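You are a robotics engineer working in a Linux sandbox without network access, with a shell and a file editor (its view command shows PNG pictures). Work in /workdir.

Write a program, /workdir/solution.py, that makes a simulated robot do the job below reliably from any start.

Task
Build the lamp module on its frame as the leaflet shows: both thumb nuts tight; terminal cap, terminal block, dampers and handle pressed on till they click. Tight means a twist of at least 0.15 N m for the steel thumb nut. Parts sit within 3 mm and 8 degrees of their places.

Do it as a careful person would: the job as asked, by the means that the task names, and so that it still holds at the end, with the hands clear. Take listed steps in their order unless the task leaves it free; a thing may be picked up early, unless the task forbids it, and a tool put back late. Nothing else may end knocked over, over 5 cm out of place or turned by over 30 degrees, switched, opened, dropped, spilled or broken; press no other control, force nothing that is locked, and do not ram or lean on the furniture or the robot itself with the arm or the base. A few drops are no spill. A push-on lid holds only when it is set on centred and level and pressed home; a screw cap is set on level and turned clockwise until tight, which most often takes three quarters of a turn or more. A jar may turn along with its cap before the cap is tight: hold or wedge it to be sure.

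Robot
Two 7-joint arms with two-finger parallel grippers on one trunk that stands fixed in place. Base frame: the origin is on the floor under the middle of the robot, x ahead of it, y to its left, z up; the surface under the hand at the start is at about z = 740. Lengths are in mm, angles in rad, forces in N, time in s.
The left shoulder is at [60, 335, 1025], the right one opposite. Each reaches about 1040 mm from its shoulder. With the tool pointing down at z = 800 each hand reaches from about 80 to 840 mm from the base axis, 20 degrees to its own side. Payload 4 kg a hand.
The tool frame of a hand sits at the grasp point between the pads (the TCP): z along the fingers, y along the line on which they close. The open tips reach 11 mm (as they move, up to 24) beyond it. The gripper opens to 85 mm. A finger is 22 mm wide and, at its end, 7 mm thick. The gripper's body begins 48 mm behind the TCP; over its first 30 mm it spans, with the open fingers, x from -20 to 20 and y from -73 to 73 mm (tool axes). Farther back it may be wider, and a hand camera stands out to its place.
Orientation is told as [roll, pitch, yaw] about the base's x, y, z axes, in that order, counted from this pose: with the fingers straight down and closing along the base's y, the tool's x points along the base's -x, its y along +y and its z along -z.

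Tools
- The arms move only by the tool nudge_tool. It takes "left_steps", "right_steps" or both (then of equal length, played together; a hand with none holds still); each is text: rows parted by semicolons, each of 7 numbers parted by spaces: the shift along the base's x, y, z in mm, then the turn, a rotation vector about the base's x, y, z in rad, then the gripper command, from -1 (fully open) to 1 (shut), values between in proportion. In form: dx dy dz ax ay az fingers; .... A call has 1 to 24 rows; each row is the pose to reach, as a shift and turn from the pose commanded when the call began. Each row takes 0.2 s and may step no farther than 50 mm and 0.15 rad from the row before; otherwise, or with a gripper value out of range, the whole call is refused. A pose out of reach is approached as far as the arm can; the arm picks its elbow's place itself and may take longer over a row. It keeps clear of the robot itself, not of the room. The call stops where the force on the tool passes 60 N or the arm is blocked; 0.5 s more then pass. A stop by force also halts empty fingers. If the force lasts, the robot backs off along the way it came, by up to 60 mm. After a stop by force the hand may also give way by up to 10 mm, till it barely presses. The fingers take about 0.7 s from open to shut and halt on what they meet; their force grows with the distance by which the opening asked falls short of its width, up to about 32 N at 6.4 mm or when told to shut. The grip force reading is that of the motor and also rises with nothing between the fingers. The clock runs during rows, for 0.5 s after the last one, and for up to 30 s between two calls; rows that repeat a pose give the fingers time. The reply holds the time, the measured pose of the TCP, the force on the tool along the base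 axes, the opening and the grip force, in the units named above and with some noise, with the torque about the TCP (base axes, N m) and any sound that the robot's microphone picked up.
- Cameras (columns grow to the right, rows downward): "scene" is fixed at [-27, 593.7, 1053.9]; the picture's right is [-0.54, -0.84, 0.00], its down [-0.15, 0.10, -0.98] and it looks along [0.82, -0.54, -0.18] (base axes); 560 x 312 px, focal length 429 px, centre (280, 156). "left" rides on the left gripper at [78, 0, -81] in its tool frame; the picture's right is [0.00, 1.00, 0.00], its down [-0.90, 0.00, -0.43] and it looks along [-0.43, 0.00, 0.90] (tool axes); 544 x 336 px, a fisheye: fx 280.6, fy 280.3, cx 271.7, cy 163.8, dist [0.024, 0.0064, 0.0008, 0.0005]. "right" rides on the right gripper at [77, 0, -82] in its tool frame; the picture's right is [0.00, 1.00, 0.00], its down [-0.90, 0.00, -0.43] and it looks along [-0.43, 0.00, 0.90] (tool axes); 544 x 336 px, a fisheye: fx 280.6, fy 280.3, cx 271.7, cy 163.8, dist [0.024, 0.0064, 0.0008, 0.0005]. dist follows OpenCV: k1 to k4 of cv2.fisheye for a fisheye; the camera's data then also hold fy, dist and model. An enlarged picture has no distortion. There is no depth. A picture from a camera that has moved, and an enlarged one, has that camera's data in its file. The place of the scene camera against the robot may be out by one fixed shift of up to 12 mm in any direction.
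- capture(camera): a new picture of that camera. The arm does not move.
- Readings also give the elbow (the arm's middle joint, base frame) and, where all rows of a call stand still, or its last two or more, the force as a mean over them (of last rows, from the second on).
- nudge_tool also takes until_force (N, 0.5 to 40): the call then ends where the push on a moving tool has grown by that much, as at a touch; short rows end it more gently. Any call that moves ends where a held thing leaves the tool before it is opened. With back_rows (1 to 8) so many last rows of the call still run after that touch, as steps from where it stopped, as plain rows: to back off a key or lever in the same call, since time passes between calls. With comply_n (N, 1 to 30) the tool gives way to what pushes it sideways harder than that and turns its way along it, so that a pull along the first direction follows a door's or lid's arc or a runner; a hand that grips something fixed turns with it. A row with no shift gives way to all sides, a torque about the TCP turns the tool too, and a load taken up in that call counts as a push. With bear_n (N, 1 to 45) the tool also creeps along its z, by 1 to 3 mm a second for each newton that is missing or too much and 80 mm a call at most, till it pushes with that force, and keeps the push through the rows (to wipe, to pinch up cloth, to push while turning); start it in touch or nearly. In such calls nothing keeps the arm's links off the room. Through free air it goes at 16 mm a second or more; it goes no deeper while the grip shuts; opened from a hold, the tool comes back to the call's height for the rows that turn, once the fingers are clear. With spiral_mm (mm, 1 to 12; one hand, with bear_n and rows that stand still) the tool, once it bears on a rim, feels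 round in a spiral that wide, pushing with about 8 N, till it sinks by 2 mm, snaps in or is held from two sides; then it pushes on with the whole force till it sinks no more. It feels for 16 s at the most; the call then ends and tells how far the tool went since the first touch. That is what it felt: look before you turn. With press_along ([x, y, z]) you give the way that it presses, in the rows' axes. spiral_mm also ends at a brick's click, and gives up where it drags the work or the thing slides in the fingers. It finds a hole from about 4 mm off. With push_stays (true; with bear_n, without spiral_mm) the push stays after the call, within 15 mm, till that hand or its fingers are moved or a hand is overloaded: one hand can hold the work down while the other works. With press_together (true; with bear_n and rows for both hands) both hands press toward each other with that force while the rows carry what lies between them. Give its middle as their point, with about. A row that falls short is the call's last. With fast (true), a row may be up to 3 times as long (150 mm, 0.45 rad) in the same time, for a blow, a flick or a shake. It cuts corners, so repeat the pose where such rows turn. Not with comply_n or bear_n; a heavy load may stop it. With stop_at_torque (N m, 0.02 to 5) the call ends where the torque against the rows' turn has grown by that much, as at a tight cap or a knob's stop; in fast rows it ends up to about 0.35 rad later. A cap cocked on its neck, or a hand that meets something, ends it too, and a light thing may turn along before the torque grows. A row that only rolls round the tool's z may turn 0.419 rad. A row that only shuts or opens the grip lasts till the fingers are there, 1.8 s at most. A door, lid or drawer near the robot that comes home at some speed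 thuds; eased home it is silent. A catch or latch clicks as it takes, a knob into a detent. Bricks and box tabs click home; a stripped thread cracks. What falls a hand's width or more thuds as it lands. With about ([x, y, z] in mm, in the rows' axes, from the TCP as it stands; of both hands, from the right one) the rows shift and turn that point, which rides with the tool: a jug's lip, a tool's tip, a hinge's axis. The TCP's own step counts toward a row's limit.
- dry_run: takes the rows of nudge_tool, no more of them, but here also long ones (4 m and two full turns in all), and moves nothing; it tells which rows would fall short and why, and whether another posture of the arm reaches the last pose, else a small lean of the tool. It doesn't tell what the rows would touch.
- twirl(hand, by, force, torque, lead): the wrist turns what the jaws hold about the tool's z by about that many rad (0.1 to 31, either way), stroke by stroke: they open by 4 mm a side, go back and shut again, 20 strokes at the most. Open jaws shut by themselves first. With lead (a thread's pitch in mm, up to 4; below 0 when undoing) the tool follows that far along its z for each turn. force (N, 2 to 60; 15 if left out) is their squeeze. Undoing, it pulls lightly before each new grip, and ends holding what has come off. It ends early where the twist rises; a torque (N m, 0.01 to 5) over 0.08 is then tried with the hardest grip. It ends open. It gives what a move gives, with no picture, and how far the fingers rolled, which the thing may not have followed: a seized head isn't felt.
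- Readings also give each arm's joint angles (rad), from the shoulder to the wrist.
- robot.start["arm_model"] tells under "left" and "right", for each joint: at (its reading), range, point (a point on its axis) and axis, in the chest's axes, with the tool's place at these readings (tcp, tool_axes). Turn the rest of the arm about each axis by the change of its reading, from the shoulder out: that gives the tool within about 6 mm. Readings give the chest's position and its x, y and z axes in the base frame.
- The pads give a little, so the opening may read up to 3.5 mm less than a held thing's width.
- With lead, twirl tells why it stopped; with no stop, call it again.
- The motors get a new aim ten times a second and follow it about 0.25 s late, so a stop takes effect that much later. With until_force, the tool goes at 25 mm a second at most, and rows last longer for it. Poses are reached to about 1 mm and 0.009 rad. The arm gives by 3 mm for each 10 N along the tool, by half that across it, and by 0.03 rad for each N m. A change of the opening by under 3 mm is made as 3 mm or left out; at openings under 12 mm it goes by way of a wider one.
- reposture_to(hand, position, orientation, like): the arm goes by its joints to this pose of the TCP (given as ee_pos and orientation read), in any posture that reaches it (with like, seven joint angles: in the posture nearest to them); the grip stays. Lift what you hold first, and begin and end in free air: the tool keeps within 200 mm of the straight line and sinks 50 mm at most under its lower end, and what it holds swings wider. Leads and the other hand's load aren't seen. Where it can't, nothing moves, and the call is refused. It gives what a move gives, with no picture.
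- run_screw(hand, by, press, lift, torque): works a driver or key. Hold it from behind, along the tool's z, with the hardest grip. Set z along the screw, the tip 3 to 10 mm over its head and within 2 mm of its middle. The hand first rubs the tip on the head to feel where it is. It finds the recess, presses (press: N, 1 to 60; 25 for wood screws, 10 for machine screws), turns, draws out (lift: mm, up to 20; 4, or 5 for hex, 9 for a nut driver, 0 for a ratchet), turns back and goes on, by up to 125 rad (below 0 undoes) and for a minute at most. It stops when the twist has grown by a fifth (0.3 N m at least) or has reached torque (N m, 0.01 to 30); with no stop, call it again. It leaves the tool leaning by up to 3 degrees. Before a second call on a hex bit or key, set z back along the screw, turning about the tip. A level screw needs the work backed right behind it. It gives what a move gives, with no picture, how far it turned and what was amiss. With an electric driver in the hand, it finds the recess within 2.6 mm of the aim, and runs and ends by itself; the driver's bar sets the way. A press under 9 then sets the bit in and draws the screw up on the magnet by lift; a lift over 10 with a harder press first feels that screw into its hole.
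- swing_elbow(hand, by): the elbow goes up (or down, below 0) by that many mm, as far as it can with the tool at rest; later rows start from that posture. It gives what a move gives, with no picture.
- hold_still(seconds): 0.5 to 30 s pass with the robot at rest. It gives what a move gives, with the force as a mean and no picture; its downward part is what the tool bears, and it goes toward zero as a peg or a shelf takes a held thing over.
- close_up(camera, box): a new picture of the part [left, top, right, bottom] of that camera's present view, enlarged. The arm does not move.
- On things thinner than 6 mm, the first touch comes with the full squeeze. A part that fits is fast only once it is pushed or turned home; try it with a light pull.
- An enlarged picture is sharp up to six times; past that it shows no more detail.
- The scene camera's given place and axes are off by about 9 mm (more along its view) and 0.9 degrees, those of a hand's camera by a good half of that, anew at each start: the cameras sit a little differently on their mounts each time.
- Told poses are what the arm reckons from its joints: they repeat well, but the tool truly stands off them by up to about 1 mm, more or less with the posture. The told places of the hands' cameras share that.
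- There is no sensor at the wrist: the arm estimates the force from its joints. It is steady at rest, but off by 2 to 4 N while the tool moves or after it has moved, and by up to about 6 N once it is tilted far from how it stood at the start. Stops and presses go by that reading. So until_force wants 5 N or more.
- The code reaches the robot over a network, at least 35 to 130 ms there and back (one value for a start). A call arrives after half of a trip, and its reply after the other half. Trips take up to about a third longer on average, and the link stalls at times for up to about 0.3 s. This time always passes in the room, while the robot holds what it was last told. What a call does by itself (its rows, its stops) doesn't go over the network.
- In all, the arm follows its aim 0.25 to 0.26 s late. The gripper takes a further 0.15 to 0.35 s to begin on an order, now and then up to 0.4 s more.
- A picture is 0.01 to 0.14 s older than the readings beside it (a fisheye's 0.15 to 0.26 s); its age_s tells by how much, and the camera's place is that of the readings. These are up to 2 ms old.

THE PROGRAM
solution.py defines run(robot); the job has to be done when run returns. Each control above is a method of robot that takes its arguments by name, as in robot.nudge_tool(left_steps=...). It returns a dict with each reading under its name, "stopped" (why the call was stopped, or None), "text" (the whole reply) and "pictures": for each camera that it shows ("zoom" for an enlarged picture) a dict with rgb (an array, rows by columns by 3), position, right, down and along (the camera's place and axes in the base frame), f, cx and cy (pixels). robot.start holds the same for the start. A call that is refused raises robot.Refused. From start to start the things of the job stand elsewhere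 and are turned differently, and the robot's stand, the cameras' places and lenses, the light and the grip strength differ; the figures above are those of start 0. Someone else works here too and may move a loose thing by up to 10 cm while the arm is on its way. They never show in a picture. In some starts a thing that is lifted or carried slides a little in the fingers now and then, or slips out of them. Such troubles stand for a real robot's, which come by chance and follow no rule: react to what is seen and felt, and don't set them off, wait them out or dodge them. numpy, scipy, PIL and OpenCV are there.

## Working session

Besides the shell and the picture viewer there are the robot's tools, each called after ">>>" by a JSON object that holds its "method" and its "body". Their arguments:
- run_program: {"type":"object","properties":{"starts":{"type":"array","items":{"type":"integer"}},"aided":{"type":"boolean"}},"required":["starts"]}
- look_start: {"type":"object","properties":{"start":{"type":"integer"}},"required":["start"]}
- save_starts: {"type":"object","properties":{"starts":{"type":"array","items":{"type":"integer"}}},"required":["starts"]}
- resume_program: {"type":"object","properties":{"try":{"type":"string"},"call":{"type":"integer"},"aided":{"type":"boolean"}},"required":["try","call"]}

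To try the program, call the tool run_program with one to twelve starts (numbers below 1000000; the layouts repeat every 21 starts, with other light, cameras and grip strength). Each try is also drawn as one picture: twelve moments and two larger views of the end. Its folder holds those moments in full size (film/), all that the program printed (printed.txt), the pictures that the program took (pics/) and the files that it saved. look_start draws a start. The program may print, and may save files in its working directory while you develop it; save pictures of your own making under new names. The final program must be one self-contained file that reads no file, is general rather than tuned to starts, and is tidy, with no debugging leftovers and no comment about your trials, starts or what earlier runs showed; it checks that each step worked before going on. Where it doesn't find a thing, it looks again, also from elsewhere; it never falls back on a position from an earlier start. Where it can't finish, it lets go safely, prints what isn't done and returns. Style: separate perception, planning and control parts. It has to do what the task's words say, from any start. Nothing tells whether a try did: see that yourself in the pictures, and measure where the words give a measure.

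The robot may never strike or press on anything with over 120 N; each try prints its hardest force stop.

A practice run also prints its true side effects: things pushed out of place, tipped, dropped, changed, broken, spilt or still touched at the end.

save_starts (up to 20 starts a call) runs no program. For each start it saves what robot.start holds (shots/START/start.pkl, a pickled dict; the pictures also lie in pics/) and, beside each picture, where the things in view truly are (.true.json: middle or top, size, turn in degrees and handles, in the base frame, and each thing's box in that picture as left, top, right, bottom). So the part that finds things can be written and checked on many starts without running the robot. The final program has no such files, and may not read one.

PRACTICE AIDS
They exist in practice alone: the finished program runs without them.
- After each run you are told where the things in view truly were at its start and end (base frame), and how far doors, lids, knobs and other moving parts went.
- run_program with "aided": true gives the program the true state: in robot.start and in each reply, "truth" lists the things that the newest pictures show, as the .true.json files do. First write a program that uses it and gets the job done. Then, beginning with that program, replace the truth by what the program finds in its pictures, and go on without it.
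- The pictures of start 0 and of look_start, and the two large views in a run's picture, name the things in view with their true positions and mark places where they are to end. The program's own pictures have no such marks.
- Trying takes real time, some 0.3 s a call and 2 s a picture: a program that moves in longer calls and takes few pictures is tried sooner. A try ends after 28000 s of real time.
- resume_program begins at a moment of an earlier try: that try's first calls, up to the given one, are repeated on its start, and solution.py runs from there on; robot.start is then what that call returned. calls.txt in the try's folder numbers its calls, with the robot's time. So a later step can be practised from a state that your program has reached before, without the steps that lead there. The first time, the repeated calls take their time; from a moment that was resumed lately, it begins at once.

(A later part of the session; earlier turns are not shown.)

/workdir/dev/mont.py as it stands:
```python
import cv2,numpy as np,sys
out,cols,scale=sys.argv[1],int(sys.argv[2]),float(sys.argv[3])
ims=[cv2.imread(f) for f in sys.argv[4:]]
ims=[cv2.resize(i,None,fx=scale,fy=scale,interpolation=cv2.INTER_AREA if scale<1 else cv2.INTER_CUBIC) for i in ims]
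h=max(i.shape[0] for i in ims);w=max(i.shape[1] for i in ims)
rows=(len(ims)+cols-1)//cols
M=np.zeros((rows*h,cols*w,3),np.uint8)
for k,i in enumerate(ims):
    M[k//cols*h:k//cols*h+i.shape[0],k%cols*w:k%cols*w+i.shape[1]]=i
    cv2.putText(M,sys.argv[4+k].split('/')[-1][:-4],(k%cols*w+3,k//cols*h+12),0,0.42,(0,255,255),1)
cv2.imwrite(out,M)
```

>>> {"method": "run_program", "body": {"starts": [111,112,113,114,115,116,117,118,119,120,121,122]}}

```text
start 111: the program ran to its end; ended at 1414 s after 720 calls; force stops 0; side effects: none; picture: runs/041_start111/film.png
truly, at the start (base frame, mm): lamp frame middle [707.0, 63.0, 759.0], turned -63.0 degrees; front glass middle [550.0, 135.0, 745.0], turned -107.0 degrees; vent screen middle [753.0, -89.0, 762.0], turned 0.0 degrees; vent screen middle [753.0, -124.0, 762.0], turned 0.0 degrees; reflector lamp middle [683.0, 213.0, 768.0], turned -81.0 degrees; clamp plate middle [708.0, 368.0, 747.0], turned -57.0 degrees; air duct middle [753.0, -162.0, 764.0], turned 0.0 degrees; hour counter card middle [753.0, -199.0, 762.0], turned 0.0 degrees; steel thumb nut middle [696.0, 275.0, 755.0], turned -76.0 degrees; blue damper middle [648.0, -127.0, 748.0], turned -70.0 degrees; steel thumb nut middle [542.0, 247.0, 755.0], turned -115.0 degrees; blue damper middle [671.0, -72.0, 748.0], turned -68.0 degrees; terminal cap middle [792.0, 198.0, 748.0], turned -80.0 degrees; terminal block middle [573.0, -33.0, 752.0], turned -98.0 degrees; lamp handle middle [560.0, -200.0, 759.0], turned -105.0 degrees; slotted parts holder middle [753.0, -144.0, 748.0], turned -90.0 degrees
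truly, at the end (base frame, mm): lamp frame middle [675.0, 59.0, 759.0], turned -79.0 degrees; front glass middle [675.0, 63.0, 751.0], turned -79.0 degrees; vent screen middle [710.0, 70.0, 760.0], turned -79.0 degrees; vent screen middle [640.0, 56.0, 760.0], turned -79.0 degrees; reflector lamp middle [674.0, 63.0, 788.0], turned -79.0 degrees; clamp plate middle [675.0, 62.0, 774.0], turned -79.0 degrees; air duct middle [686.0, 8.0, 762.0], turned 11.0 degrees; hour counter card middle [670.0, -16.0, 760.0], turned 11.0 degrees; steel thumb nut middle [682.0, 25.0, 784.0], turned -132.0 degrees; blue damper middle [634.0, 110.0, 754.0], turned -89.0 degrees; steel thumb nut middle [667.0, 100.0, 784.0], turned 177.0 degrees; blue damper middle [695.0, 122.0, 754.0], turned -161.0 degrees; terminal cap middle [674.0, 63.0, 816.0], turned -145.0 degrees; terminal block middle [709.0, -8.0, 758.0], turned -77.0 degrees; lamp handle middle [661.0, 131.0, 766.0], turned -79.0 degrees; slotted parts holder middle [753.0, -143.0, 748.0], turned -90.0 degrees
The lamp module is built.

start 112: the program ran to its end; ended at 1746 s after 944 calls; force stops 0; side effects: none; picture: runs/041_start112/film.png
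truly, at the start (base frame, mm): lamp frame middle [699.0, 52.0, 759.0], turned -122.0 degrees; front glass middle [551.0, 143.0, 745.0], turned -101.0 degrees; vent screen middle [798.0, -175.0, 762.0], turned -25.0 degrees; vent screen middle [783.0, -207.0, 762.0], turned -25.0 degrees; reflector lamp middle [714.0, 229.0, 768.0], turned -94.0 degrees; clamp plate middle [769.0, 358.0, 747.0], turned -109.0 degrees; air duct middle [767.0, -241.0, 764.0], turned -25.0 degrees; hour counter card middle [751.0, -275.0, 762.0], turned -25.0 degrees; steel thumb nut middle [555.0, 216.0, 755.0], turned -89.0 degrees; blue damper middle [547.0, -113.0, 748.0], turned -103.0 degrees; steel thumb nut middle [559.0, 280.0, 755.0], turned -108.0 degrees; blue damper middle [654.0, -82.0, 748.0], turned -83.0 degrees; terminal cap middle [847.0, 103.0, 748.0], turned -110.0 degrees; terminal block middle [723.0, -90.0, 752.0], turned -71.0 degrees; lamp handle middle [600.0, -192.0, 759.0], turned -112.0 degrees; slotted parts holder middle [775.0, -225.0, 748.0], turned -115.0 degrees
truly, at the end (base frame, mm): lamp frame middle [668.0, 47.0, 759.0], turned -103.0 degrees; front glass middle [668.0, 51.0, 751.0], turned -103.0 degrees; vent screen middle [634.0, 58.0, 760.0], turned -103.0 degrees; reflector lamp middle [668.0, 51.0, 788.0], turned -13.0 degrees; clamp plate middle [668.0, 51.0, 774.0], turned 77.0 degrees; air duct middle [656.0, -4.0, 762.0], turned -13.0 degrees; hour counter card middle [632.0, -19.0, 760.0], turned -13.0 degrees; steel thumb nut middle [660.0, 14.0, 784.0], turned 167.0 degrees; blue damper middle [650.0, 110.0, 754.0], turned -25.0 degrees; steel thumb nut middle [677.0, 88.0, 784.0], turned 138.0 degrees; blue damper middle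 [711.0, 97.0, 754.0], turned -21.0 degrees; terminal cap middle [668.0, 51.0, 816.0], turned 179.0 degrees; lamp handle middle [684.0, 119.0, 766.0], turned -103.0 degrees; slotted parts holder middle [774.0, -225.0, 748.0], turned -115.0 degrees
Trouble: the left hand was stopped: stopped in row 7 (left hand): the held thing left the tool; the commanded pose is now the measured one.
Trouble: the left hand was stopped: stopped in row 24 (left hand): the held thing left the tool; the commanded pose is now the measured one.
The lamp module is built.

start 113: the program ran to its end; ended at 1528 s after 769 calls; force stops 0; side effects: none; picture: runs/041_start113/film.png
truly, at the start (base frame, mm): lamp frame middle [741.0, 73.0, 759.0], turned -114.0 degrees; front glass middle [586.0, 152.0, 745.0], turned -120.0 degrees; vent screen middle [742.0, -170.0, 762.0], turned 1.0 degrees; vent screen middle [743.0, -205.0, 762.0], turned 1.0 degrees; reflector lamp middle [702.0, 220.0, 768.0], turned -108.0 degrees; clamp plate middle [750.0, 363.0, 747.0], turned -99.0 degrees; air duct middle [744.0, -243.0, 764.0], turned 1.0 degrees; hour counter card middle [745.0, -280.0, 762.0], turned 1.0 degrees; steel thumb nut middle [551.0, 271.0, 755.0], turned -114.0 degrees; blue damper middle [522.0, -3.0, 748.0], turned -75.0 degrees; steel thumb nut middle [684.0, 385.0, 755.0], turned -84.0 degrees; blue damper middle [631.0, -126.0, 748.0], turned -121.0 degrees; terminal cap middle [803.0, 265.0, 748.0], turned -127.0 degrees; terminal block middle [630.0, -33.0, 752.0], turned -67.0 degrees; lamp handle middle [628.0, -192.0, 759.0], turned -86.0 degrees; slotted parts holder middle [744.0, -225.0, 748.0], turned -89.0 degrees
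truly, at the end (base frame, mm): lamp frame middle [712.0, 74.0, 759.0], turned -95.0 degrees; front glass middle [712.0, 78.0, 751.0], turned -95.0 degrees; vent screen middle [748.0, 75.0, 760.0], turned -96.0 degrees; vent screen middle [677.0, 81.0, 760.0], turned -95.0 degrees; reflector lamp middle [713.0, 78.0, 788.0], turned -5.0 degrees; clamp plate middle [713.0, 77.0, 774.0], turned 85.0 degrees; air duct middle [707.0, 22.0, 762.0], turned -5.0 degrees; hour counter card middle [686.0, 4.0, 760.0], turned -5.0 degrees; steel thumb nut middle [716.0, 116.0, 784.0], turned 161.0 degrees; blue damper middle [686.0, 134.0, 754.0], turned -4.0 degrees; steel thumb nut middle [709.0, 40.0, 784.0], turned -159.0 degrees; blue damper middle [748.0, 129.0, 754.0], turned -71.0 degrees; terminal cap middle [713.0, 78.0, 816.0], turned 153.0 degrees; terminal block middle [726.0, 0.0, 758.0], turned -95.0 degrees; lamp handle middle [719.0, 147.0, 766.0], turned -95.0 degrees; slotted parts holder middle [744.0, -225.0, 748.0], turned -89.0 degrees
The lamp module is built.

start 114: the program ran to its end; ended at 1587 s after 827 calls; force stops 0; side effects: none; picture: runs/041_start114/film.png
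truly, at the start (base frame, mm): lamp frame middle [680.0, 38.0, 759.0], turned -63.0 degrees; front glass middle [548.0, 205.0, 745.0], turned -74.0 degrees; vent screen middle [742.0, -174.0, 762.0], turned 0.0 degrees; vent screen middle [742.0, -209.0, 762.0], turned 0.0 degrees; reflector lamp middle [744.0, 204.0, 768.0], turned -95.0 degrees; clamp plate middle [796.0, 357.0, 747.0], turned -108.0 degrees; air duct middle [741.0, -247.0, 764.0], turned 0.0 degrees; hour counter card middle [741.0, -284.0, 762.0], turned 0.0 degrees; steel thumb nut middle [579.0, 273.0, 755.0], turned -91.0 degrees; blue damper middle [563.0, -88.0, 748.0], turned -92.0 degrees; steel thumb nut middle [690.0, 338.0, 755.0], turned -68.0 degrees; blue damper middle [605.0, -196.0, 748.0], turned -82.0 degrees; terminal cap middle [822.0, 230.0, 748.0], turned -82.0 degrees; terminal block middle [676.0, -131.0, 752.0], turned -97.0 degrees; lamp handle middle [603.0, -256.0, 759.0], turned -96.0 degrees; slotted parts holder middle [742.0, -229.0, 748.0], turned -90.0 degrees
truly, at the end (base frame, mm): lamp frame middle [668.0, 48.0, 759.0], turned -80.0 degrees; front glass middle [667.0, 52.0, 751.0], turned -80.0 degrees; vent screen middle [702.0, 58.0, 760.0], turned -80.0 degrees; vent screen middle [633.0, 46.0, 760.0], turned -80.0 degrees; reflector lamp middle [667.0, 52.0, 788.0], turned -80.0 degrees; clamp plate middle [667.0, 53.0, 774.0], turned 100.0 degrees; air duct middle [677.0, -3.0, 762.0], turned 10.0 degrees; hour counter card middle [661.0, -27.0, 760.0], turned 10.0 degrees; steel thumb nut middle [661.0, 89.0, 784.0], turned -160.0 degrees; blue damper middle [628.0, 100.0, 754.0], turned 9.0 degrees; steel thumb nut middle [674.0, 14.0, 784.0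], turned -101.0 degrees; blue damper middle [689.0, 110.0, 754.0], turned -147.0 degrees; terminal cap middle [667.0, 52.0, 816.0], turned 168.0 degrees; terminal block middle [700.0, -20.0, 758.0], turned -80.0 degrees; lamp handle middle [655.0, 121.0, 766.0], turned -80.0 degrees; slotted parts holder middle [741.0, -229.0, 748.0], turned -90.0 degrees
Trouble: the lamp is not where it was.
The lamp module is built.

start 115: the program ran to its end; ended at 1619 s after 861 calls; force stops 0; side effects: none; picture: runs/041_start115/film.png
truly, at the start (base frame, mm): lamp frame middle [668.0, 26.0, 759.0], turned -114.0 degrees; front glass middle [564.0, 192.0, 745.0], turned -63.0 degrees; vent screen middle [751.0, -125.0, 762.0], turned 24.0 degrees; vent screen middle [766.0, -156.0, 762.0], turned 24.0 degrees; reflector lamp middle [796.0, 173.0, 768.0], turned -102.0 degrees; clamp plate middle [707.0, 299.0, 747.0], turned -100.0 degrees; air duct middle [781.0, -191.0, 764.0], turned 24.0 degrees; hour counter card middle [797.0, -225.0, 762.0], turned 24.0 degrees; steel thumb nut middle [672.0, 153.0, 755.0], turned -99.0 degrees; blue damper middle [544.0, -29.0, 748.0], turned -65.0 degrees; steel thumb nut middle [606.0, 276.0, 755.0], turned -125.0 degrees; blue damper middle [558.0, -116.0, 748.0], turned -107.0 degrees; terminal cap middle [705.0, 205.0, 748.0], turned -82.0 degrees; terminal block middle [677.0, -128.0, 752.0], turned -94.0 degrees; lamp handle middle [651.0, -260.0, 759.0], turned -110.0 degrees; slotted parts holder middle [774.0, -175.0, 748.0], turned -66.0 degrees
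truly, at the end (base frame, mm): lamp frame middle [664.0, 21.0, 759.0], turned -97.0 degrees; front glass middle [665.0, 24.0, 751.0], turned -97.0 degrees; vent screen middle [629.0, 28.0, 760.0], turned 83.0 degrees; reflector lamp middle [665.0, 24.0, 788.0], turned -97.0 degrees; clamp plate middle [665.0, 23.0, 774.0], turned -97.0 degrees; air duct middle [658.0, -32.0, 762.0], turned 173.0 degrees; hour counter card middle [636.0, -49.0, 760.0], turned 173.0 degrees; steel thumb nut middle [660.0, -14.0, 784.0], turned 162.0 degrees; blue damper middle [640.0, 81.0, 754.0], turned 4.0 degrees; steel thumb nut middle [669.0, 62.0, 784.0], turned 143.0 degrees; blue damper middle [702.0, 74.0, 754.0], turned 81.0 degrees; terminal cap middle [665.0, 24.0, 816.0], turned -118.0 degrees; terminal block middle [675.0, -54.0, 758.0], turned -97.0 degrees; lamp handle middle [673.0, 94.0, 766.0], turned 83.0 degrees; slotted parts holder middle [774.0, -175.0, 748.0], turned -66.0 degrees
Trouble: the frame is not where it was.
The lamp module is built.

start 116: the program ran to its end; ended at 1432 s after 707 calls; force stops 0; side effects: none; picture: runs/041_start116/film.png
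truly, at the start (base frame, mm): lamp frame middle [663.0, 42.0, 759.0], turned -86.0 degrees; front glass middle [640.0, 194.0, 745.0], turned -89.0 degrees; vent screen middle [748.0, -183.0, 762.0], turned 3.0 degrees; vent screen middle [750.0, -218.0, 762.0], turned 3.0 degrees; reflector lamp middle [737.0, 197.0, 768.0], turned -80.0 degrees; clamp plate middle [735.0, 298.0, 747.0], turned -80.0 degrees; air duct middle [751.0, -255.0, 764.0], turned 3.0 degrees; hour counter card middle [753.0, -292.0, 762.0], turned 3.0 degrees; steel thumb nut middle [570.0, 242.0, 755.0], turned -74.0 degrees; blue damper middle [576.0, -4.0, 748.0], turned -63.0 degrees; steel thumb nut middle [572.0, 296.0, 755.0], turned -81.0 degrees; blue damper middle [676.0, -127.0, 748.0], turned -86.0 degrees; terminal cap middle [752.0, 104.0, 748.0], turned -123.0 degrees; terminal block middle [708.0, -74.0, 752.0], turned -80.0 degrees; lamp handle middle [661.0, -265.0, 759.0], turned -112.0 degrees; slotted parts holder middle [750.0, -238.0, 748.0], turned -87.0 degrees
truly, at the end (base frame, mm): lamp frame middle [665.0, 45.0, 759.0], turned -84.0 degrees; front glass middle [664.0, 48.0, 751.0], turned -84.0 degrees; vent screen middle [700.0, 52.0, 760.0], turned -84.0 degrees; vent screen middle [629.0, 44.0, 760.0], turned -84.0 degrees; reflector lamp middle [664.0, 48.0, 788.0], turned -84.0 degrees; clamp plate middle [665.0, 47.0, 774.0], turned -84.0 degrees; air duct middle [671.0, -7.0, 762.0], turned 6.0 degrees; hour counter card middle [653.0, -29.0, 760.0], turned 7.0 degrees; steel thumb nut middle [668.0, 10.0, 784.0], turned -153.0 degrees; blue damper middle [627.0, 98.0, 754.0], turned 19.0 degrees; steel thumb nut middle [660.0, 86.0, 784.0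], turned -170.0 degrees; blue damper middle [689.0, 105.0, 754.0], turned -169.0 degrees; terminal cap middle [664.0, 48.0, 816.0], turned 138.0 degrees; terminal block middle [693.0, -25.0, 758.0], turned -84.0 degrees; lamp handle middle [657.0, 118.0, 766.0], turned -84.0 degrees; slotted parts holder middle [750.0, -238.0, 748.0], turned -87.0 degrees
The lamp module is built.

start 117: the program ran to its end; ended at 1518 s after 765 calls; force stops 0; side effects: none; picture: runs/041_start117/film.png
truly, at the start (base frame, mm): lamp frame middle [677.0, 60.0, 759.0], turned -111.0 degrees; front glass middle [604.0, 202.0, 745.0], turned -100.0 degrees; vent screen middle [772.0, -178.0, 762.0], turned 2.0 degrees; vent screen middle [774.0, -213.0, 762.0], turned 2.0 degrees; reflector lamp middle [699.0, 224.0, 768.0], turned -101.0 degrees; clamp plate middle [730.0, 332.0, 747.0], turned -95.0 degrees; air duct middle [775.0, -251.0, 764.0], turned 2.0 degrees; hour counter card middle [776.0, -288.0, 762.0], turned 2.0 degrees; steel thumb nut middle [538.0, 238.0, 755.0], turned -89.0 degrees; blue damper middle [664.0, -168.0, 748.0], turned -120.0 degrees; steel thumb nut middle [596.0, 263.0, 755.0], turned -110.0 degrees; blue damper middle [566.0, -161.0, 748.0], turned -93.0 degrees; terminal cap middle [802.0, 240.0, 748.0], turned -121.0 degrees; terminal block middle [723.0, -110.0, 752.0], turned -77.0 degrees; lamp handle middle [550.0, -110.0, 759.0], turned -59.0 degrees
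truly, at the end (base frame, mm): lamp frame middle [667.0, 56.0, 759.0], turned -98.0 degrees; front glass middle [668.0, 59.0, 751.0], turned -97.0 degrees; vent screen middle [703.0, 54.0, 760.0], turned -98.0 degrees; vent screen middle [632.0, 64.0, 760.0], turned -98.0 degrees; reflector lamp middle [668.0, 59.0, 788.0], turned -8.0 degrees; clamp plate middle [668.0, 59.0, 774.0], turned -98.0 degrees; air duct middle [660.0, 4.0, 762.0], turned -7.0 degrees; hour counter card middle [638.0, -13.0, 760.0], turned -8.0 degrees; steel thumb nut middle [673.0, 97.0, 784.0], turned 179.0 degrees; blue damper middle [705.0, 109.0, 754.0], turned -78.0 degrees; steel thumb nut middle [662.0, 22.0, 784.0], turned -177.0 degrees; blue damper middle [644.0, 117.0, 754.0], turned -71.0 degrees; terminal cap middle [668.0, 59.0, 816.0], turned 129.0 degrees; terminal block middle [677.0, -19.0, 758.0], turned -98.0 degrees; lamp handle middle [677.0, 129.0, 766.0], turned -98.0 degrees; slotted parts holder middle [774.0, -233.0, 748.0], turned -88.0 degrees
The lamp module is built.

start 118: the program ran to its end; ended at 1441 s after 753 calls; force stops 0; side effects: none; picture: runs/041_start118/film.png
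truly, at the start (base frame, mm): lamp frame middle [745.0, 73.0, 759.0], turned -116.0 degrees; front glass middle [640.0, 216.0, 745.0], turned -78.0 degrees; vent screen middle [757.0, -83.0, 762.0], turned -6.0 degrees; vent screen middle [753.0, -118.0, 762.0], turned -6.0 degrees; reflector lamp middle [702.0, 222.0, 768.0], turned -88.0 degrees; clamp plate middle [765.0, 348.0, 747.0], turned -102.0 degrees; air duct middle [749.0, -155.0, 764.0], turned -6.0 degrees; hour counter card middle [745.0, -192.0, 762.0], turned -6.0 degrees; steel thumb nut middle [555.0, 257.0, 755.0], turned -91.0 degrees; blue damper middle [611.0, 17.0, 748.0], turned -117.0 degrees; steel thumb nut middle [644.0, 316.0, 755.0], turned -82.0 degrees; blue damper middle [612.0, -156.0, 748.0], turned -104.0 degrees; terminal cap middle [765.0, 233.0, 748.0], turned -120.0 degrees; terminal block middle [552.0, -110.0, 752.0], turned -53.0 degrees; lamp handle middle [548.0, -161.0, 759.0], turned -96.0 degrees
truly, at the end (base frame, mm): lamp frame middle [713.0, 71.0, 759.0], turned -95.0 degrees; front glass middle [713.0, 75.0, 751.0], turned -95.0 degrees; vent screen middle [749.0, 72.0, 760.0], turned -95.0 degrees; vent screen middle [677.0, 77.0, 760.0], turned -95.0 degrees; reflector lamp middle [713.0, 74.0, 788.0], turned -95.0 degrees; clamp plate middle [713.0, 74.0, 774.0], turned 85.0 degrees; air duct middle [708.0, 19.0, 762.0], turned -5.0 degrees; hour counter card middle [687.0, 1.0, 760.0], turned -5.0 degrees; steel thumb nut middle [716.0, 113.0, 784.0], turned -175.0 degrees; blue damper middle [687.0, 131.0, 754.0], turned -44.0 degrees; steel thumb nut middle [710.0, 37.0, 784.0], turned -145.0 degrees; blue damper middle [749.0, 126.0, 754.0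], turned -20.0 degrees; terminal cap middle [713.0, 74.0, 816.0], turned 116.0 degrees; terminal block middle [727.0, -3.0, 758.0], turned -95.0 degrees; lamp handle middle [719.0, 144.0, 766.0], turned -95.0 degrees; slotted parts holder middle [750.0, -137.0, 748.0], turned -96.0 degrees
The lamp module is built.

start 119: the program ran to its end; ended at 1591 s after 824 calls; force stops 0; side effects: none; picture: runs/041_start119/film.png
truly, at the start (base frame, mm): lamp frame middle [693.0, 61.0, 759.0], turned -68.0 degrees; front glass middle [536.0, 129.0, 745.0], turned -107.0 degrees; vent screen middle [741.0, -183.0, 762.0], turned 20.0 degrees; vent screen middle [753.0, -216.0, 762.0], turned 20.0 degrees; reflector lamp middle [751.0, 213.0, 768.0], turned -93.0 degrees; clamp plate middle [747.0, 365.0, 747.0], turned -81.0 degrees; air duct middle [766.0, -252.0, 764.0], turned 20.0 degrees; hour counter card middle [778.0, -286.0, 762.0], turned 20.0 degrees; steel thumb nut middle [544.0, 248.0, 755.0], turned -53.0 degrees; blue damper middle [657.0, -130.0, 748.0], turned -127.0 degrees; steel thumb nut middle [663.0, 379.0, 755.0], turned -84.0 degrees; blue damper middle [580.0, -37.0, 748.0], turned -62.0 degrees; terminal cap middle [699.0, 246.0, 748.0], turned -93.0 degrees; terminal block middle [791.0, -71.0, 752.0], turned -82.0 degrees; lamp handle middle [539.0, -145.0, 759.0], turned -54.0 degrees; slotted parts holder middle [759.0, -235.0, 748.0], turned -70.0 degrees
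truly, at the end (base frame, mm): lamp frame middle [666.0, 57.0, 759.0], turned -85.0 degrees; front glass middle [666.0, 61.0, 751.0], turned -85.0 degrees; vent screen middle [630.0, 57.0, 760.0], turned -85.0 degrees; vent screen middle [701.0, 64.0, 760.0], turned 95.0 degrees; reflector lamp middle [665.0, 61.0, 788.0], turned -86.0 degrees; clamp plate middle [666.0, 60.0, 774.0], turned -85.0 degrees; air duct middle [670.0, 5.0, 762.0], turned -175.0 degrees; hour counter card middle [653.0, -16.0, 760.0], turned -175.0 degrees; steel thumb nut middle [662.0, 99.0, 784.0], turned -123.0 degrees; blue damper middle [692.0, 117.0, 754.0], turned 165.0 degrees; steel thumb nut middle [669.0, 23.0, 784.0], turned -156.0 degrees; blue damper middle [630.0, 112.0, 754.0], turned 19.0 degrees; terminal cap middle [665.0, 61.0, 816.0], turned -133.0 degrees; lamp handle middle [659.0, 130.0, 766.0], turned -85.0 degrees; slotted parts holder middle [759.0, -235.0, 748.0], turned -70.0 degrees
Trouble: the front glass is not where it was.
The lamp module is built.

start 120: the program ran to its end; ended at 1705 s after 889 calls; force stops 0; side effects: none; picture: runs/041_start120/film.png
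truly, at the start (base frame, mm): lamp frame middle [728.0, 59.0, 759.0], turned -59.0 degrees; front glass middle [608.0, 156.0, 745.0], turned -116.0 degrees; vent screen middle [751.0, -148.0, 762.0], turned 4.0 degrees; vent screen middle [754.0, -183.0, 762.0], turned 4.0 degrees; reflector lamp middle [752.0, 203.0, 768.0], turned -83.0 degrees; clamp plate middle [824.0, 321.0, 747.0], turned -112.0 degrees; air duct middle [756.0, -221.0, 764.0], turned 4.0 degrees; hour counter card middle [759.0, -258.0, 762.0], turned 4.0 degrees; steel thumb nut middle [529.0, 209.0, 755.0], turned -121.0 degrees; blue damper middle [569.0, 20.0, 748.0], turned -57.0 degrees; steel thumb nut middle [729.0, 381.0, 755.0], turned -117.0 degrees; blue damper middle [555.0, -122.0, 748.0], turned -101.0 degrees; terminal cap middle [698.0, 252.0, 748.0], turned -106.0 degrees; terminal block middle [799.0, -80.0, 752.0], turned -107.0 degrees; lamp handle middle [555.0, -216.0, 759.0], turned -110.0 degrees; slotted parts holder middle [755.0, -203.0, 748.0], turned -86.0 degrees
truly, at the end (base frame, mm): lamp frame middle [703.0, 39.0, 759.0], turned -76.0 degrees; front glass middle [702.0, 42.0, 751.0], turned -76.0 degrees; vent screen middle [737.0, 50.0, 760.0], turned -76.0 degrees; vent screen middle [668.0, 33.0, 760.0], turned -76.0 degrees; reflector lamp middle [703.0, 43.0, 788.0], turned -76.0 degrees; clamp plate middle [703.0, 43.0, 774.0], turned 104.0 degrees; air duct middle [716.0, -12.0, 762.0], turned 14.0 degrees; hour counter card middle [702.0, -36.0, 760.0], turned 14.0 degrees; steel thumb nut middle [693.0, 79.0, 784.0], turned 165.0 degrees; blue damper middle [719.0, 102.0, 754.0], turned -16.0 degrees; steel thumb nut middle [712.0, 5.0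, 784.0], turned -175.0 degrees; blue damper middle [659.0, 87.0, 754.0], turned -15.0 degrees; terminal cap middle [703.0, 43.0, 816.0], turned -92.0 degrees; terminal block middle [740.0, -27.0, 758.0], turned -75.0 degrees; lamp handle middle [685.0, 110.0, 766.0], turned -76.0 degrees; slotted parts holder middle [755.0, -203.0, 748.0], turned -86.0 degrees
Trouble: the damper is not where it was.
The lamp module is built.

start 121: the program ran to its end; ended at 1543 s after 826 calls; force stops 0; side effects: none; picture: runs/041_start121/film.png
truly, at the start (base frame, mm): lamp frame middle [714.0, 26.0, 759.0], turned -121.0 degrees; front glass middle [648.0, 169.0, 745.0], turned -80.0 degrees; vent screen middle [736.0, -177.0, 762.0], turned 20.0 degrees; vent screen middle [748.0, -210.0, 762.0], turned 20.0 degrees; reflector lamp middle [723.0, 177.0, 768.0], turned -82.0 degrees; clamp plate middle [776.0, 308.0, 747.0], turned -63.0 degrees; air duct middle [761.0, -245.0, 764.0], turned 20.0 degrees; hour counter card middle [774.0, -280.0, 762.0], turned 20.0 degrees; steel thumb nut middle [533.0, 212.0, 755.0], turned -78.0 degrees; blue damper middle [566.0, -82.0, 748.0], turned -97.0 degrees; steel thumb nut middle [653.0, 285.0, 755.0], turned -124.0 degrees; blue damper middle [530.0, -95.0, 748.0], turned -67.0 degrees; terminal cap middle [805.0, 195.0, 748.0], turned -109.0 degrees; terminal block middle [715.0, -98.0, 752.0], turned -93.0 degrees; lamp handle middle [543.0, -133.0, 759.0], turned -99.0 degrees; slotted parts holder middle [755.0, -228.0, 748.0], turned -70.0 degrees
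truly, at the end (base frame, mm): lamp frame middle [684.0, 34.0, 759.0], turned -101.0 degrees; front glass middle [685.0, 37.0, 751.0], turned -101.0 degrees; vent screen middle [650.0, 44.0, 760.0], turned -101.0 degrees; vent screen middle [720.0, 31.0, 760.0], turned 79.0 degrees; reflector lamp middle [685.0, 38.0, 788.0], turned -11.0 degrees; clamp plate middle [685.0, 38.0, 774.0], turned -102.0 degrees; air duct middle [675.0, -17.0, 762.0], turned 169.0 degrees; hour counter card middle [651.0, -33.0, 760.0], turned 169.0 degrees; steel thumb nut middle [678.0, 0.0, 784.0], turned -165.0 degrees; blue damper middle [665.0, 97.0, 754.0], turned -17.0 degrees; steel thumb nut middle [692.0, 75.0, 784.0], turned 141.0 degrees; blue damper middle [726.0, 85.0, 754.0], turned 118.0 degrees; terminal cap middle [685.0, 38.0, 816.0], turned 165.0 degrees; terminal block middle [690.0, -41.0, 758.0], turned -102.0 degrees; lamp handle middle [698.0, 106.0, 766.0], turned -100.0 degrees; slotted parts holder middle [755.0, -228.0, 748.0], turned -69.0 degrees
Trouble: the terminal block is not where it was.
The lamp module is built.

start 122: the program ran to its end; ended at 1717 s after 924 calls; force stops 0; side effects: none; picture: runs/041_start122/film.png
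truly, at the start (base frame, mm): lamp frame middle [679.0, 19.0, 759.0], turned -99.0 degrees; front glass middle [575.0, 136.0, 745.0], turned -71.0 degrees; vent screen middle [772.0, -144.0, 762.0], turned -4.0 degrees; vent screen middle [769.0, -179.0, 762.0], turned -4.0 degrees; reflector lamp middle [799.0, 144.0, 768.0], turned -77.0 degrees; clamp plate middle [702.0, 191.0, 747.0], turned -116.0 degrees; air duct middle [766.0, -217.0, 764.0], turned -4.0 degrees; hour counter card middle [764.0, -254.0, 762.0], turned -4.0 degrees; steel thumb nut middle [529.0, 272.0, 755.0], turned -106.0 degrees; blue damper middle [575.0, -90.0, 748.0], turned -82.0 degrees; steel thumb nut middle [748.0, 361.0, 755.0], turned -66.0 degrees; blue damper middle [681.0, -168.0, 748.0], turned -78.0 degrees; terminal cap middle [776.0, 253.0, 748.0], turned -110.0 degrees; terminal block middle [797.0, -81.0, 752.0], turned -120.0 degrees; lamp handle middle [590.0, -197.0, 759.0], turned -66.0 degrees; slotted parts holder middle [768.0, -199.0, 748.0], turned -94.0 degrees
truly, at the end (base frame, mm): lamp frame middle [682.0, 22.0, 759.0], turned -98.0 degrees; front glass middle [682.0, 26.0, 751.0], turned -98.0 degrees; vent screen middle [717.0, 20.0, 760.0], turned -99.0 degrees; vent screen middle [647.0, 31.0, 760.0], turned -98.0 degrees; reflector lamp middle [682.0, 25.0, 788.0], turned -98.0 degrees; clamp plate middle [683.0, 25.0, 774.0], turned -98.0 degrees; air duct middle [674.0, -30.0, 762.0], turned -9.0 degrees; hour counter card middle [652.0, -47.0, 760.0], turned -8.0 degrees; steel thumb nut middle [677.0, -12.0, 784.0], turned 91.0 degrees; blue damper middle [659.0, 83.0, 754.0], turned 0.0 degrees; steel thumb nut middle [688.0, 63.0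, 784.0], turned -151.0 degrees; blue damper middle [721.0, 74.0, 754.0], turned -40.0 degrees; terminal cap middle [682.0, 25.0, 816.0], turned 108.0 degrees; terminal block middle [691.0, -53.0, 758.0], turned -98.0 degrees; lamp handle middle [692.0, 95.0, 766.0], turned -98.0 degrees; slotted parts holder middle [769.0, -198.0, 748.0], turned -94.0 degrees
Trouble: the thumb nut is not where it was.
The lamp module is built.
```

```bash
cd /workdir && md5sum solution.py dev/clean_candidate.py && python3 dev/last.py /tmp/m.png 041_start112,668,47,-103 041_start119,666,57,-85; ls runs/041_start112/pics | grep zoom.png | sort -n | tail -4; ls runs/041_start115/pics | grep zoom.png | sort -n | tail -4; ls runs/041_start112 runs/041_start112/film
```

```text
8aa82689c3a66009f8ab621b7f63fb83  solution.py
8aa82689c3a66009f8ab621b7f63fb83  dev/clean_candidate.py
989_zoom.png
990_zoom.png
1008_zoom.png
1009_zoom.png
908_zoom.png
909_zoom.png
924_zoom.png
925_zoom.png
runs/041_start112:
calls.txt
film
film.png
pics
printed.txt
solution.py

runs/041_start112/film:
00_0s.png
01_51s.png
02_104s.png
03_166s.png
04_265s.png
05_415s.png
06_576s.png
07_750s.png
08_932s.png
09_1157s.png
10_1428s.png
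11_1746s.png
```

View /tmp/m.png

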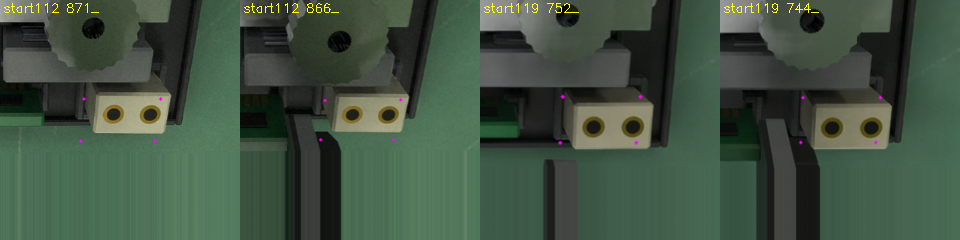

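```bash
cd /workdir && python3 dev/mont.py /tmp/m2.png 2 1 runs/041_start112/pics/1008_zoom.png runs/041_start112/pics/1009_zoom.png runs/041_start115/pics/924_zoom.png runs/041_start115/pics/925_zoom.png; for s in 112 115 119; do echo == $s; cat runs/041_start$s/printed.txt; done; cat dev/last.py
```

```text
== 112
Trouble: the left hand was stopped: stopped in row 7 (left hand): the held thing left the tool; the commanded pose is now the measured one.
Trouble: the left hand was stopped: stopped in row 24 (left hand): the held thing left the tool; the commanded pose is now the measured one.
The lamp module is built.
== 115
Trouble: the frame is not where it was.
The lamp module is built.
== 119
Trouble: the front glass is not where it was.
The lamp module is built.
# last.py out run_start,x,y,deg ... : the last two close-ups that hold the block's seat (frame's true end pose given), cropped, seat's top drawn
import glob,sys,os,json,cv2,numpy as np
tiles=[]
for arg in sys.argv[2:]:
    d,x,y,a=arg.split(','); a=np.radians(float(a)); R=np.array([[np.cos(a),-np.sin(a),0],[np.sin(a),np.cos(a),0],[0,0,1]])
    top=np.array([R@[72.5+u,20+v,770]+[float(x),float(y),0] for u,v in ((-7.5,-12),(7.5,-12),(7.5,12),(-7.5,12))]); n=0
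    for f in sorted(glob.glob(f'/workdir/runs/{d}/pics/*_zoom.png'),key=lambda f:-int(os.path.basename(f).split('_')[0])):
        j=json.load(open(f[:-3]+'json')); q=(top-j['position'])@np.array([j['right'],j['down'],j['along']]).T
        px=q[:,:2]/q[:,2:]*j['f']+[j['cx'],j['cy']]; im=cv2.imread(f)
        if px.min()>0 and (px.max(0)<im.shape[1::-1]).all() and j['position'][1]<float(y)+20:
            for p in px: cv2.circle(im,tuple(p.round().astype(int).tolist()),2,(255,0,255),-1)
            s=int(np.ptp(px,axis=0).max()*3); t=cv2.resize(cv2.getRectSubPix(im,(s,s),tuple(px.mean(0))),(240,240))
            cv2.putText(t,d[4:]+' '+os.path.basename(f)[:4],(3,12),0,0.42,(0,255,255),1); tiles.append(t); n+=1
            if n==2: break
cv2.imwrite(sys.argv[1],np.hstack(tiles))
```

View /tmp/m2.png

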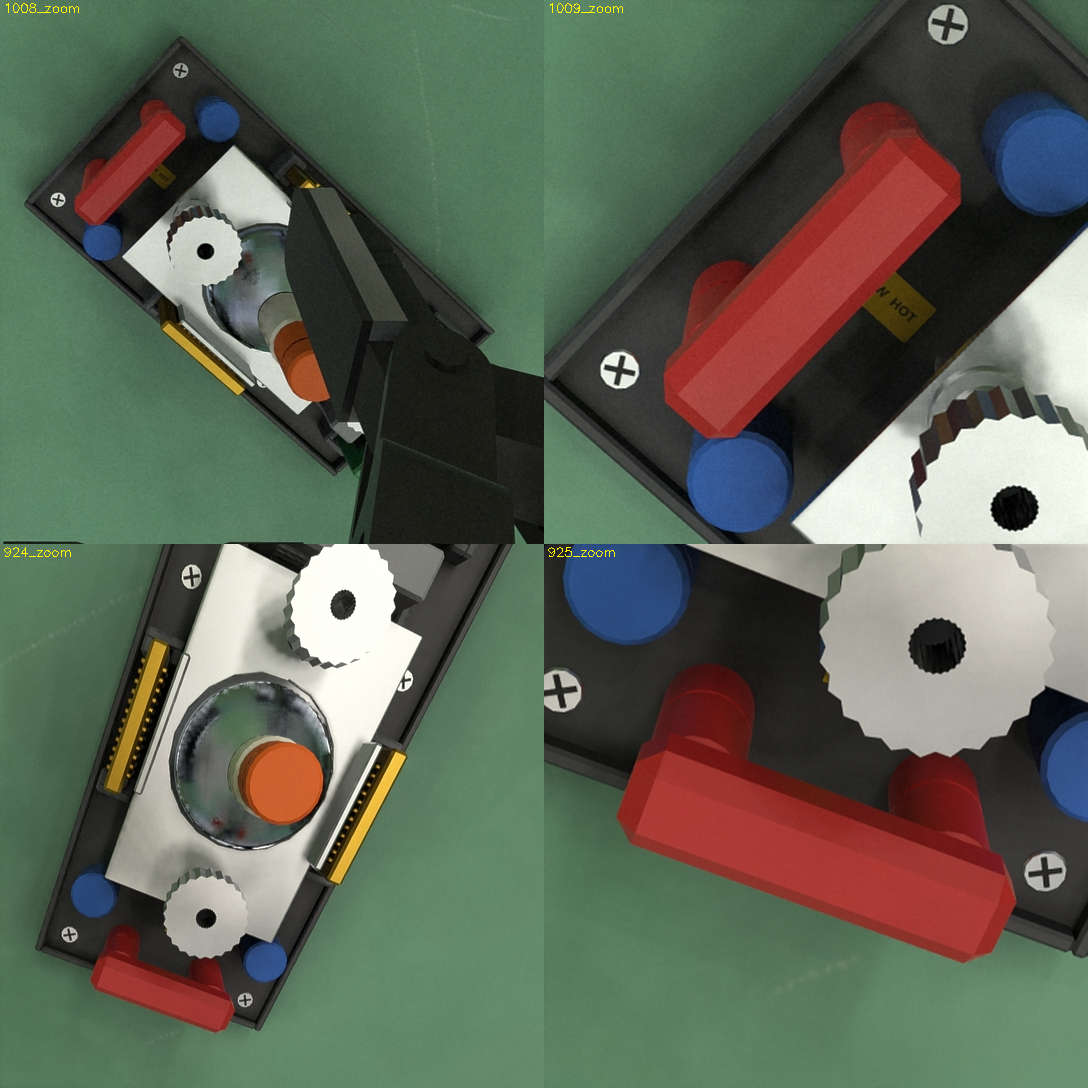

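View /workdir/runs/041_start112/film.png

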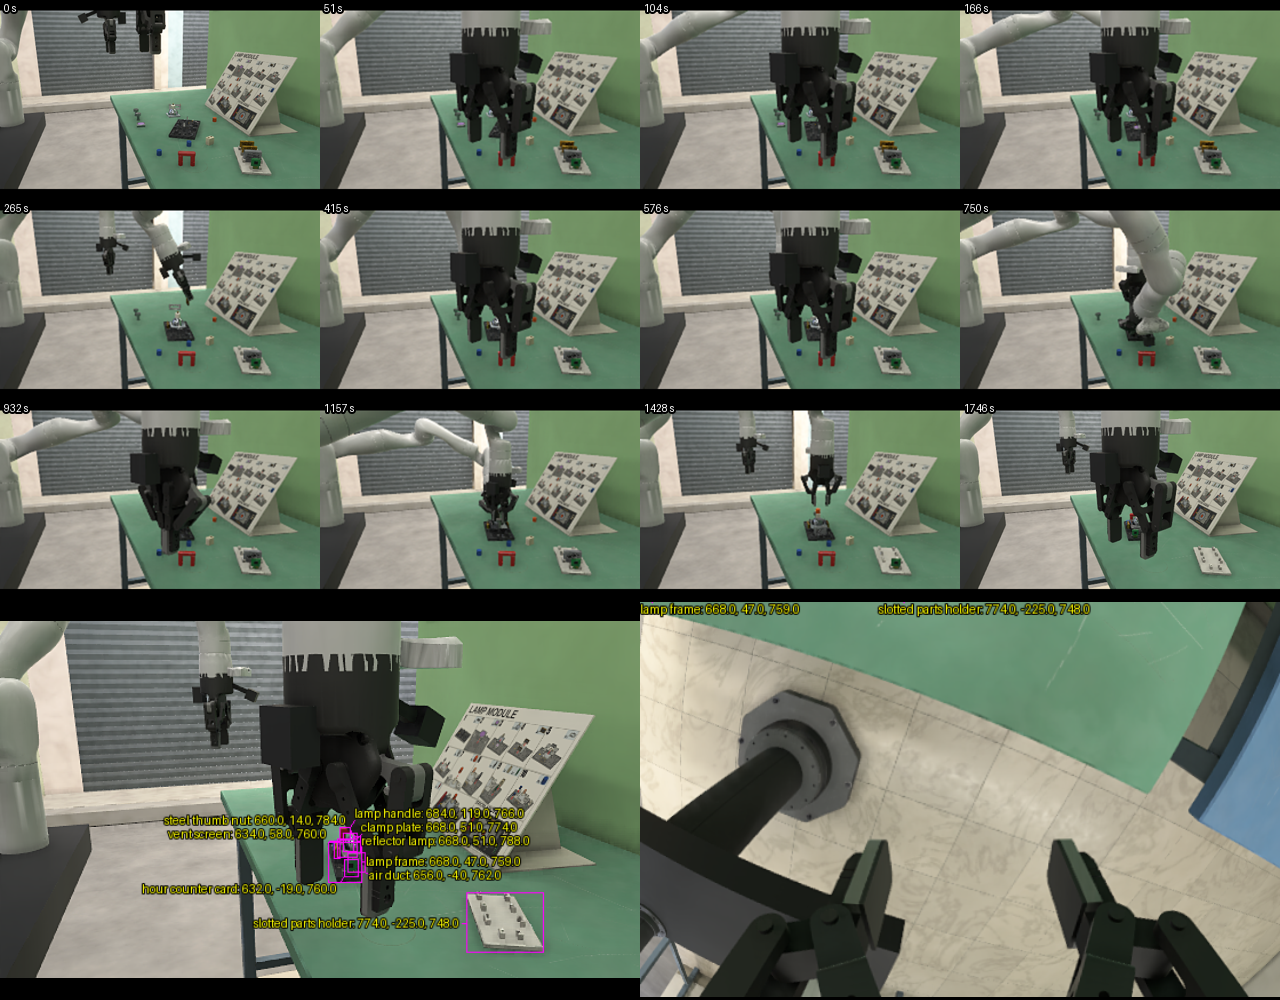

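```bash
cd /workdir && f=$(ls runs/041_start112/pics | grep zoom.png | sort -n | tail -14 | head -12 | sed 's#^#runs/041_start112/pics/#'); python3 dev/mont.py /tmp/m3.png 4 0.6 $f; python3 -m py_compile solution.py && wc -l solution.py && grep -nE "open\(|imwrite|truth|pickle|np\.load|np\.save" solution.py
```

```text
2207 solution.py
```

View /tmp/m3.png

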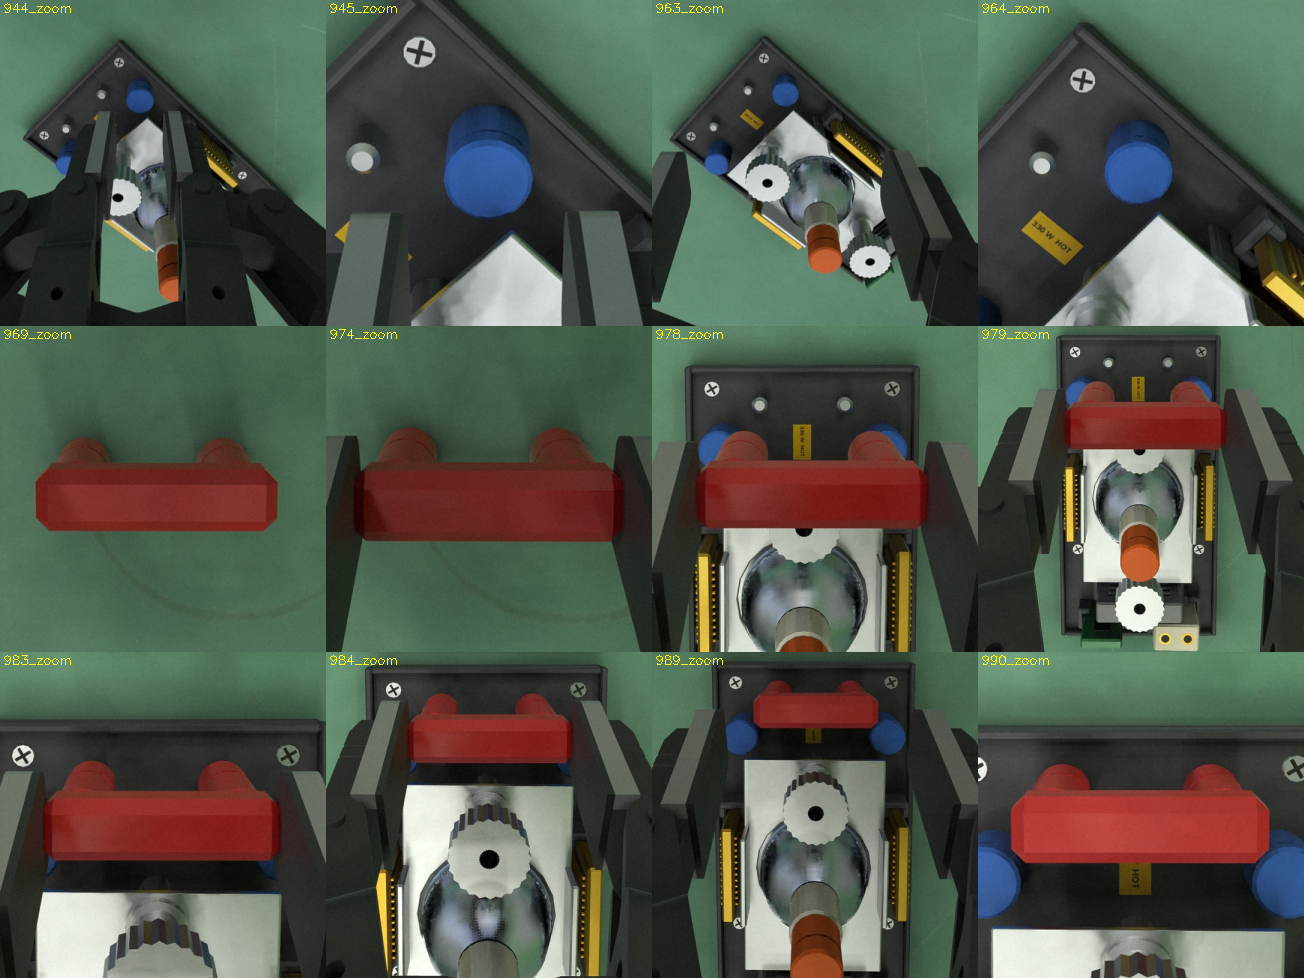

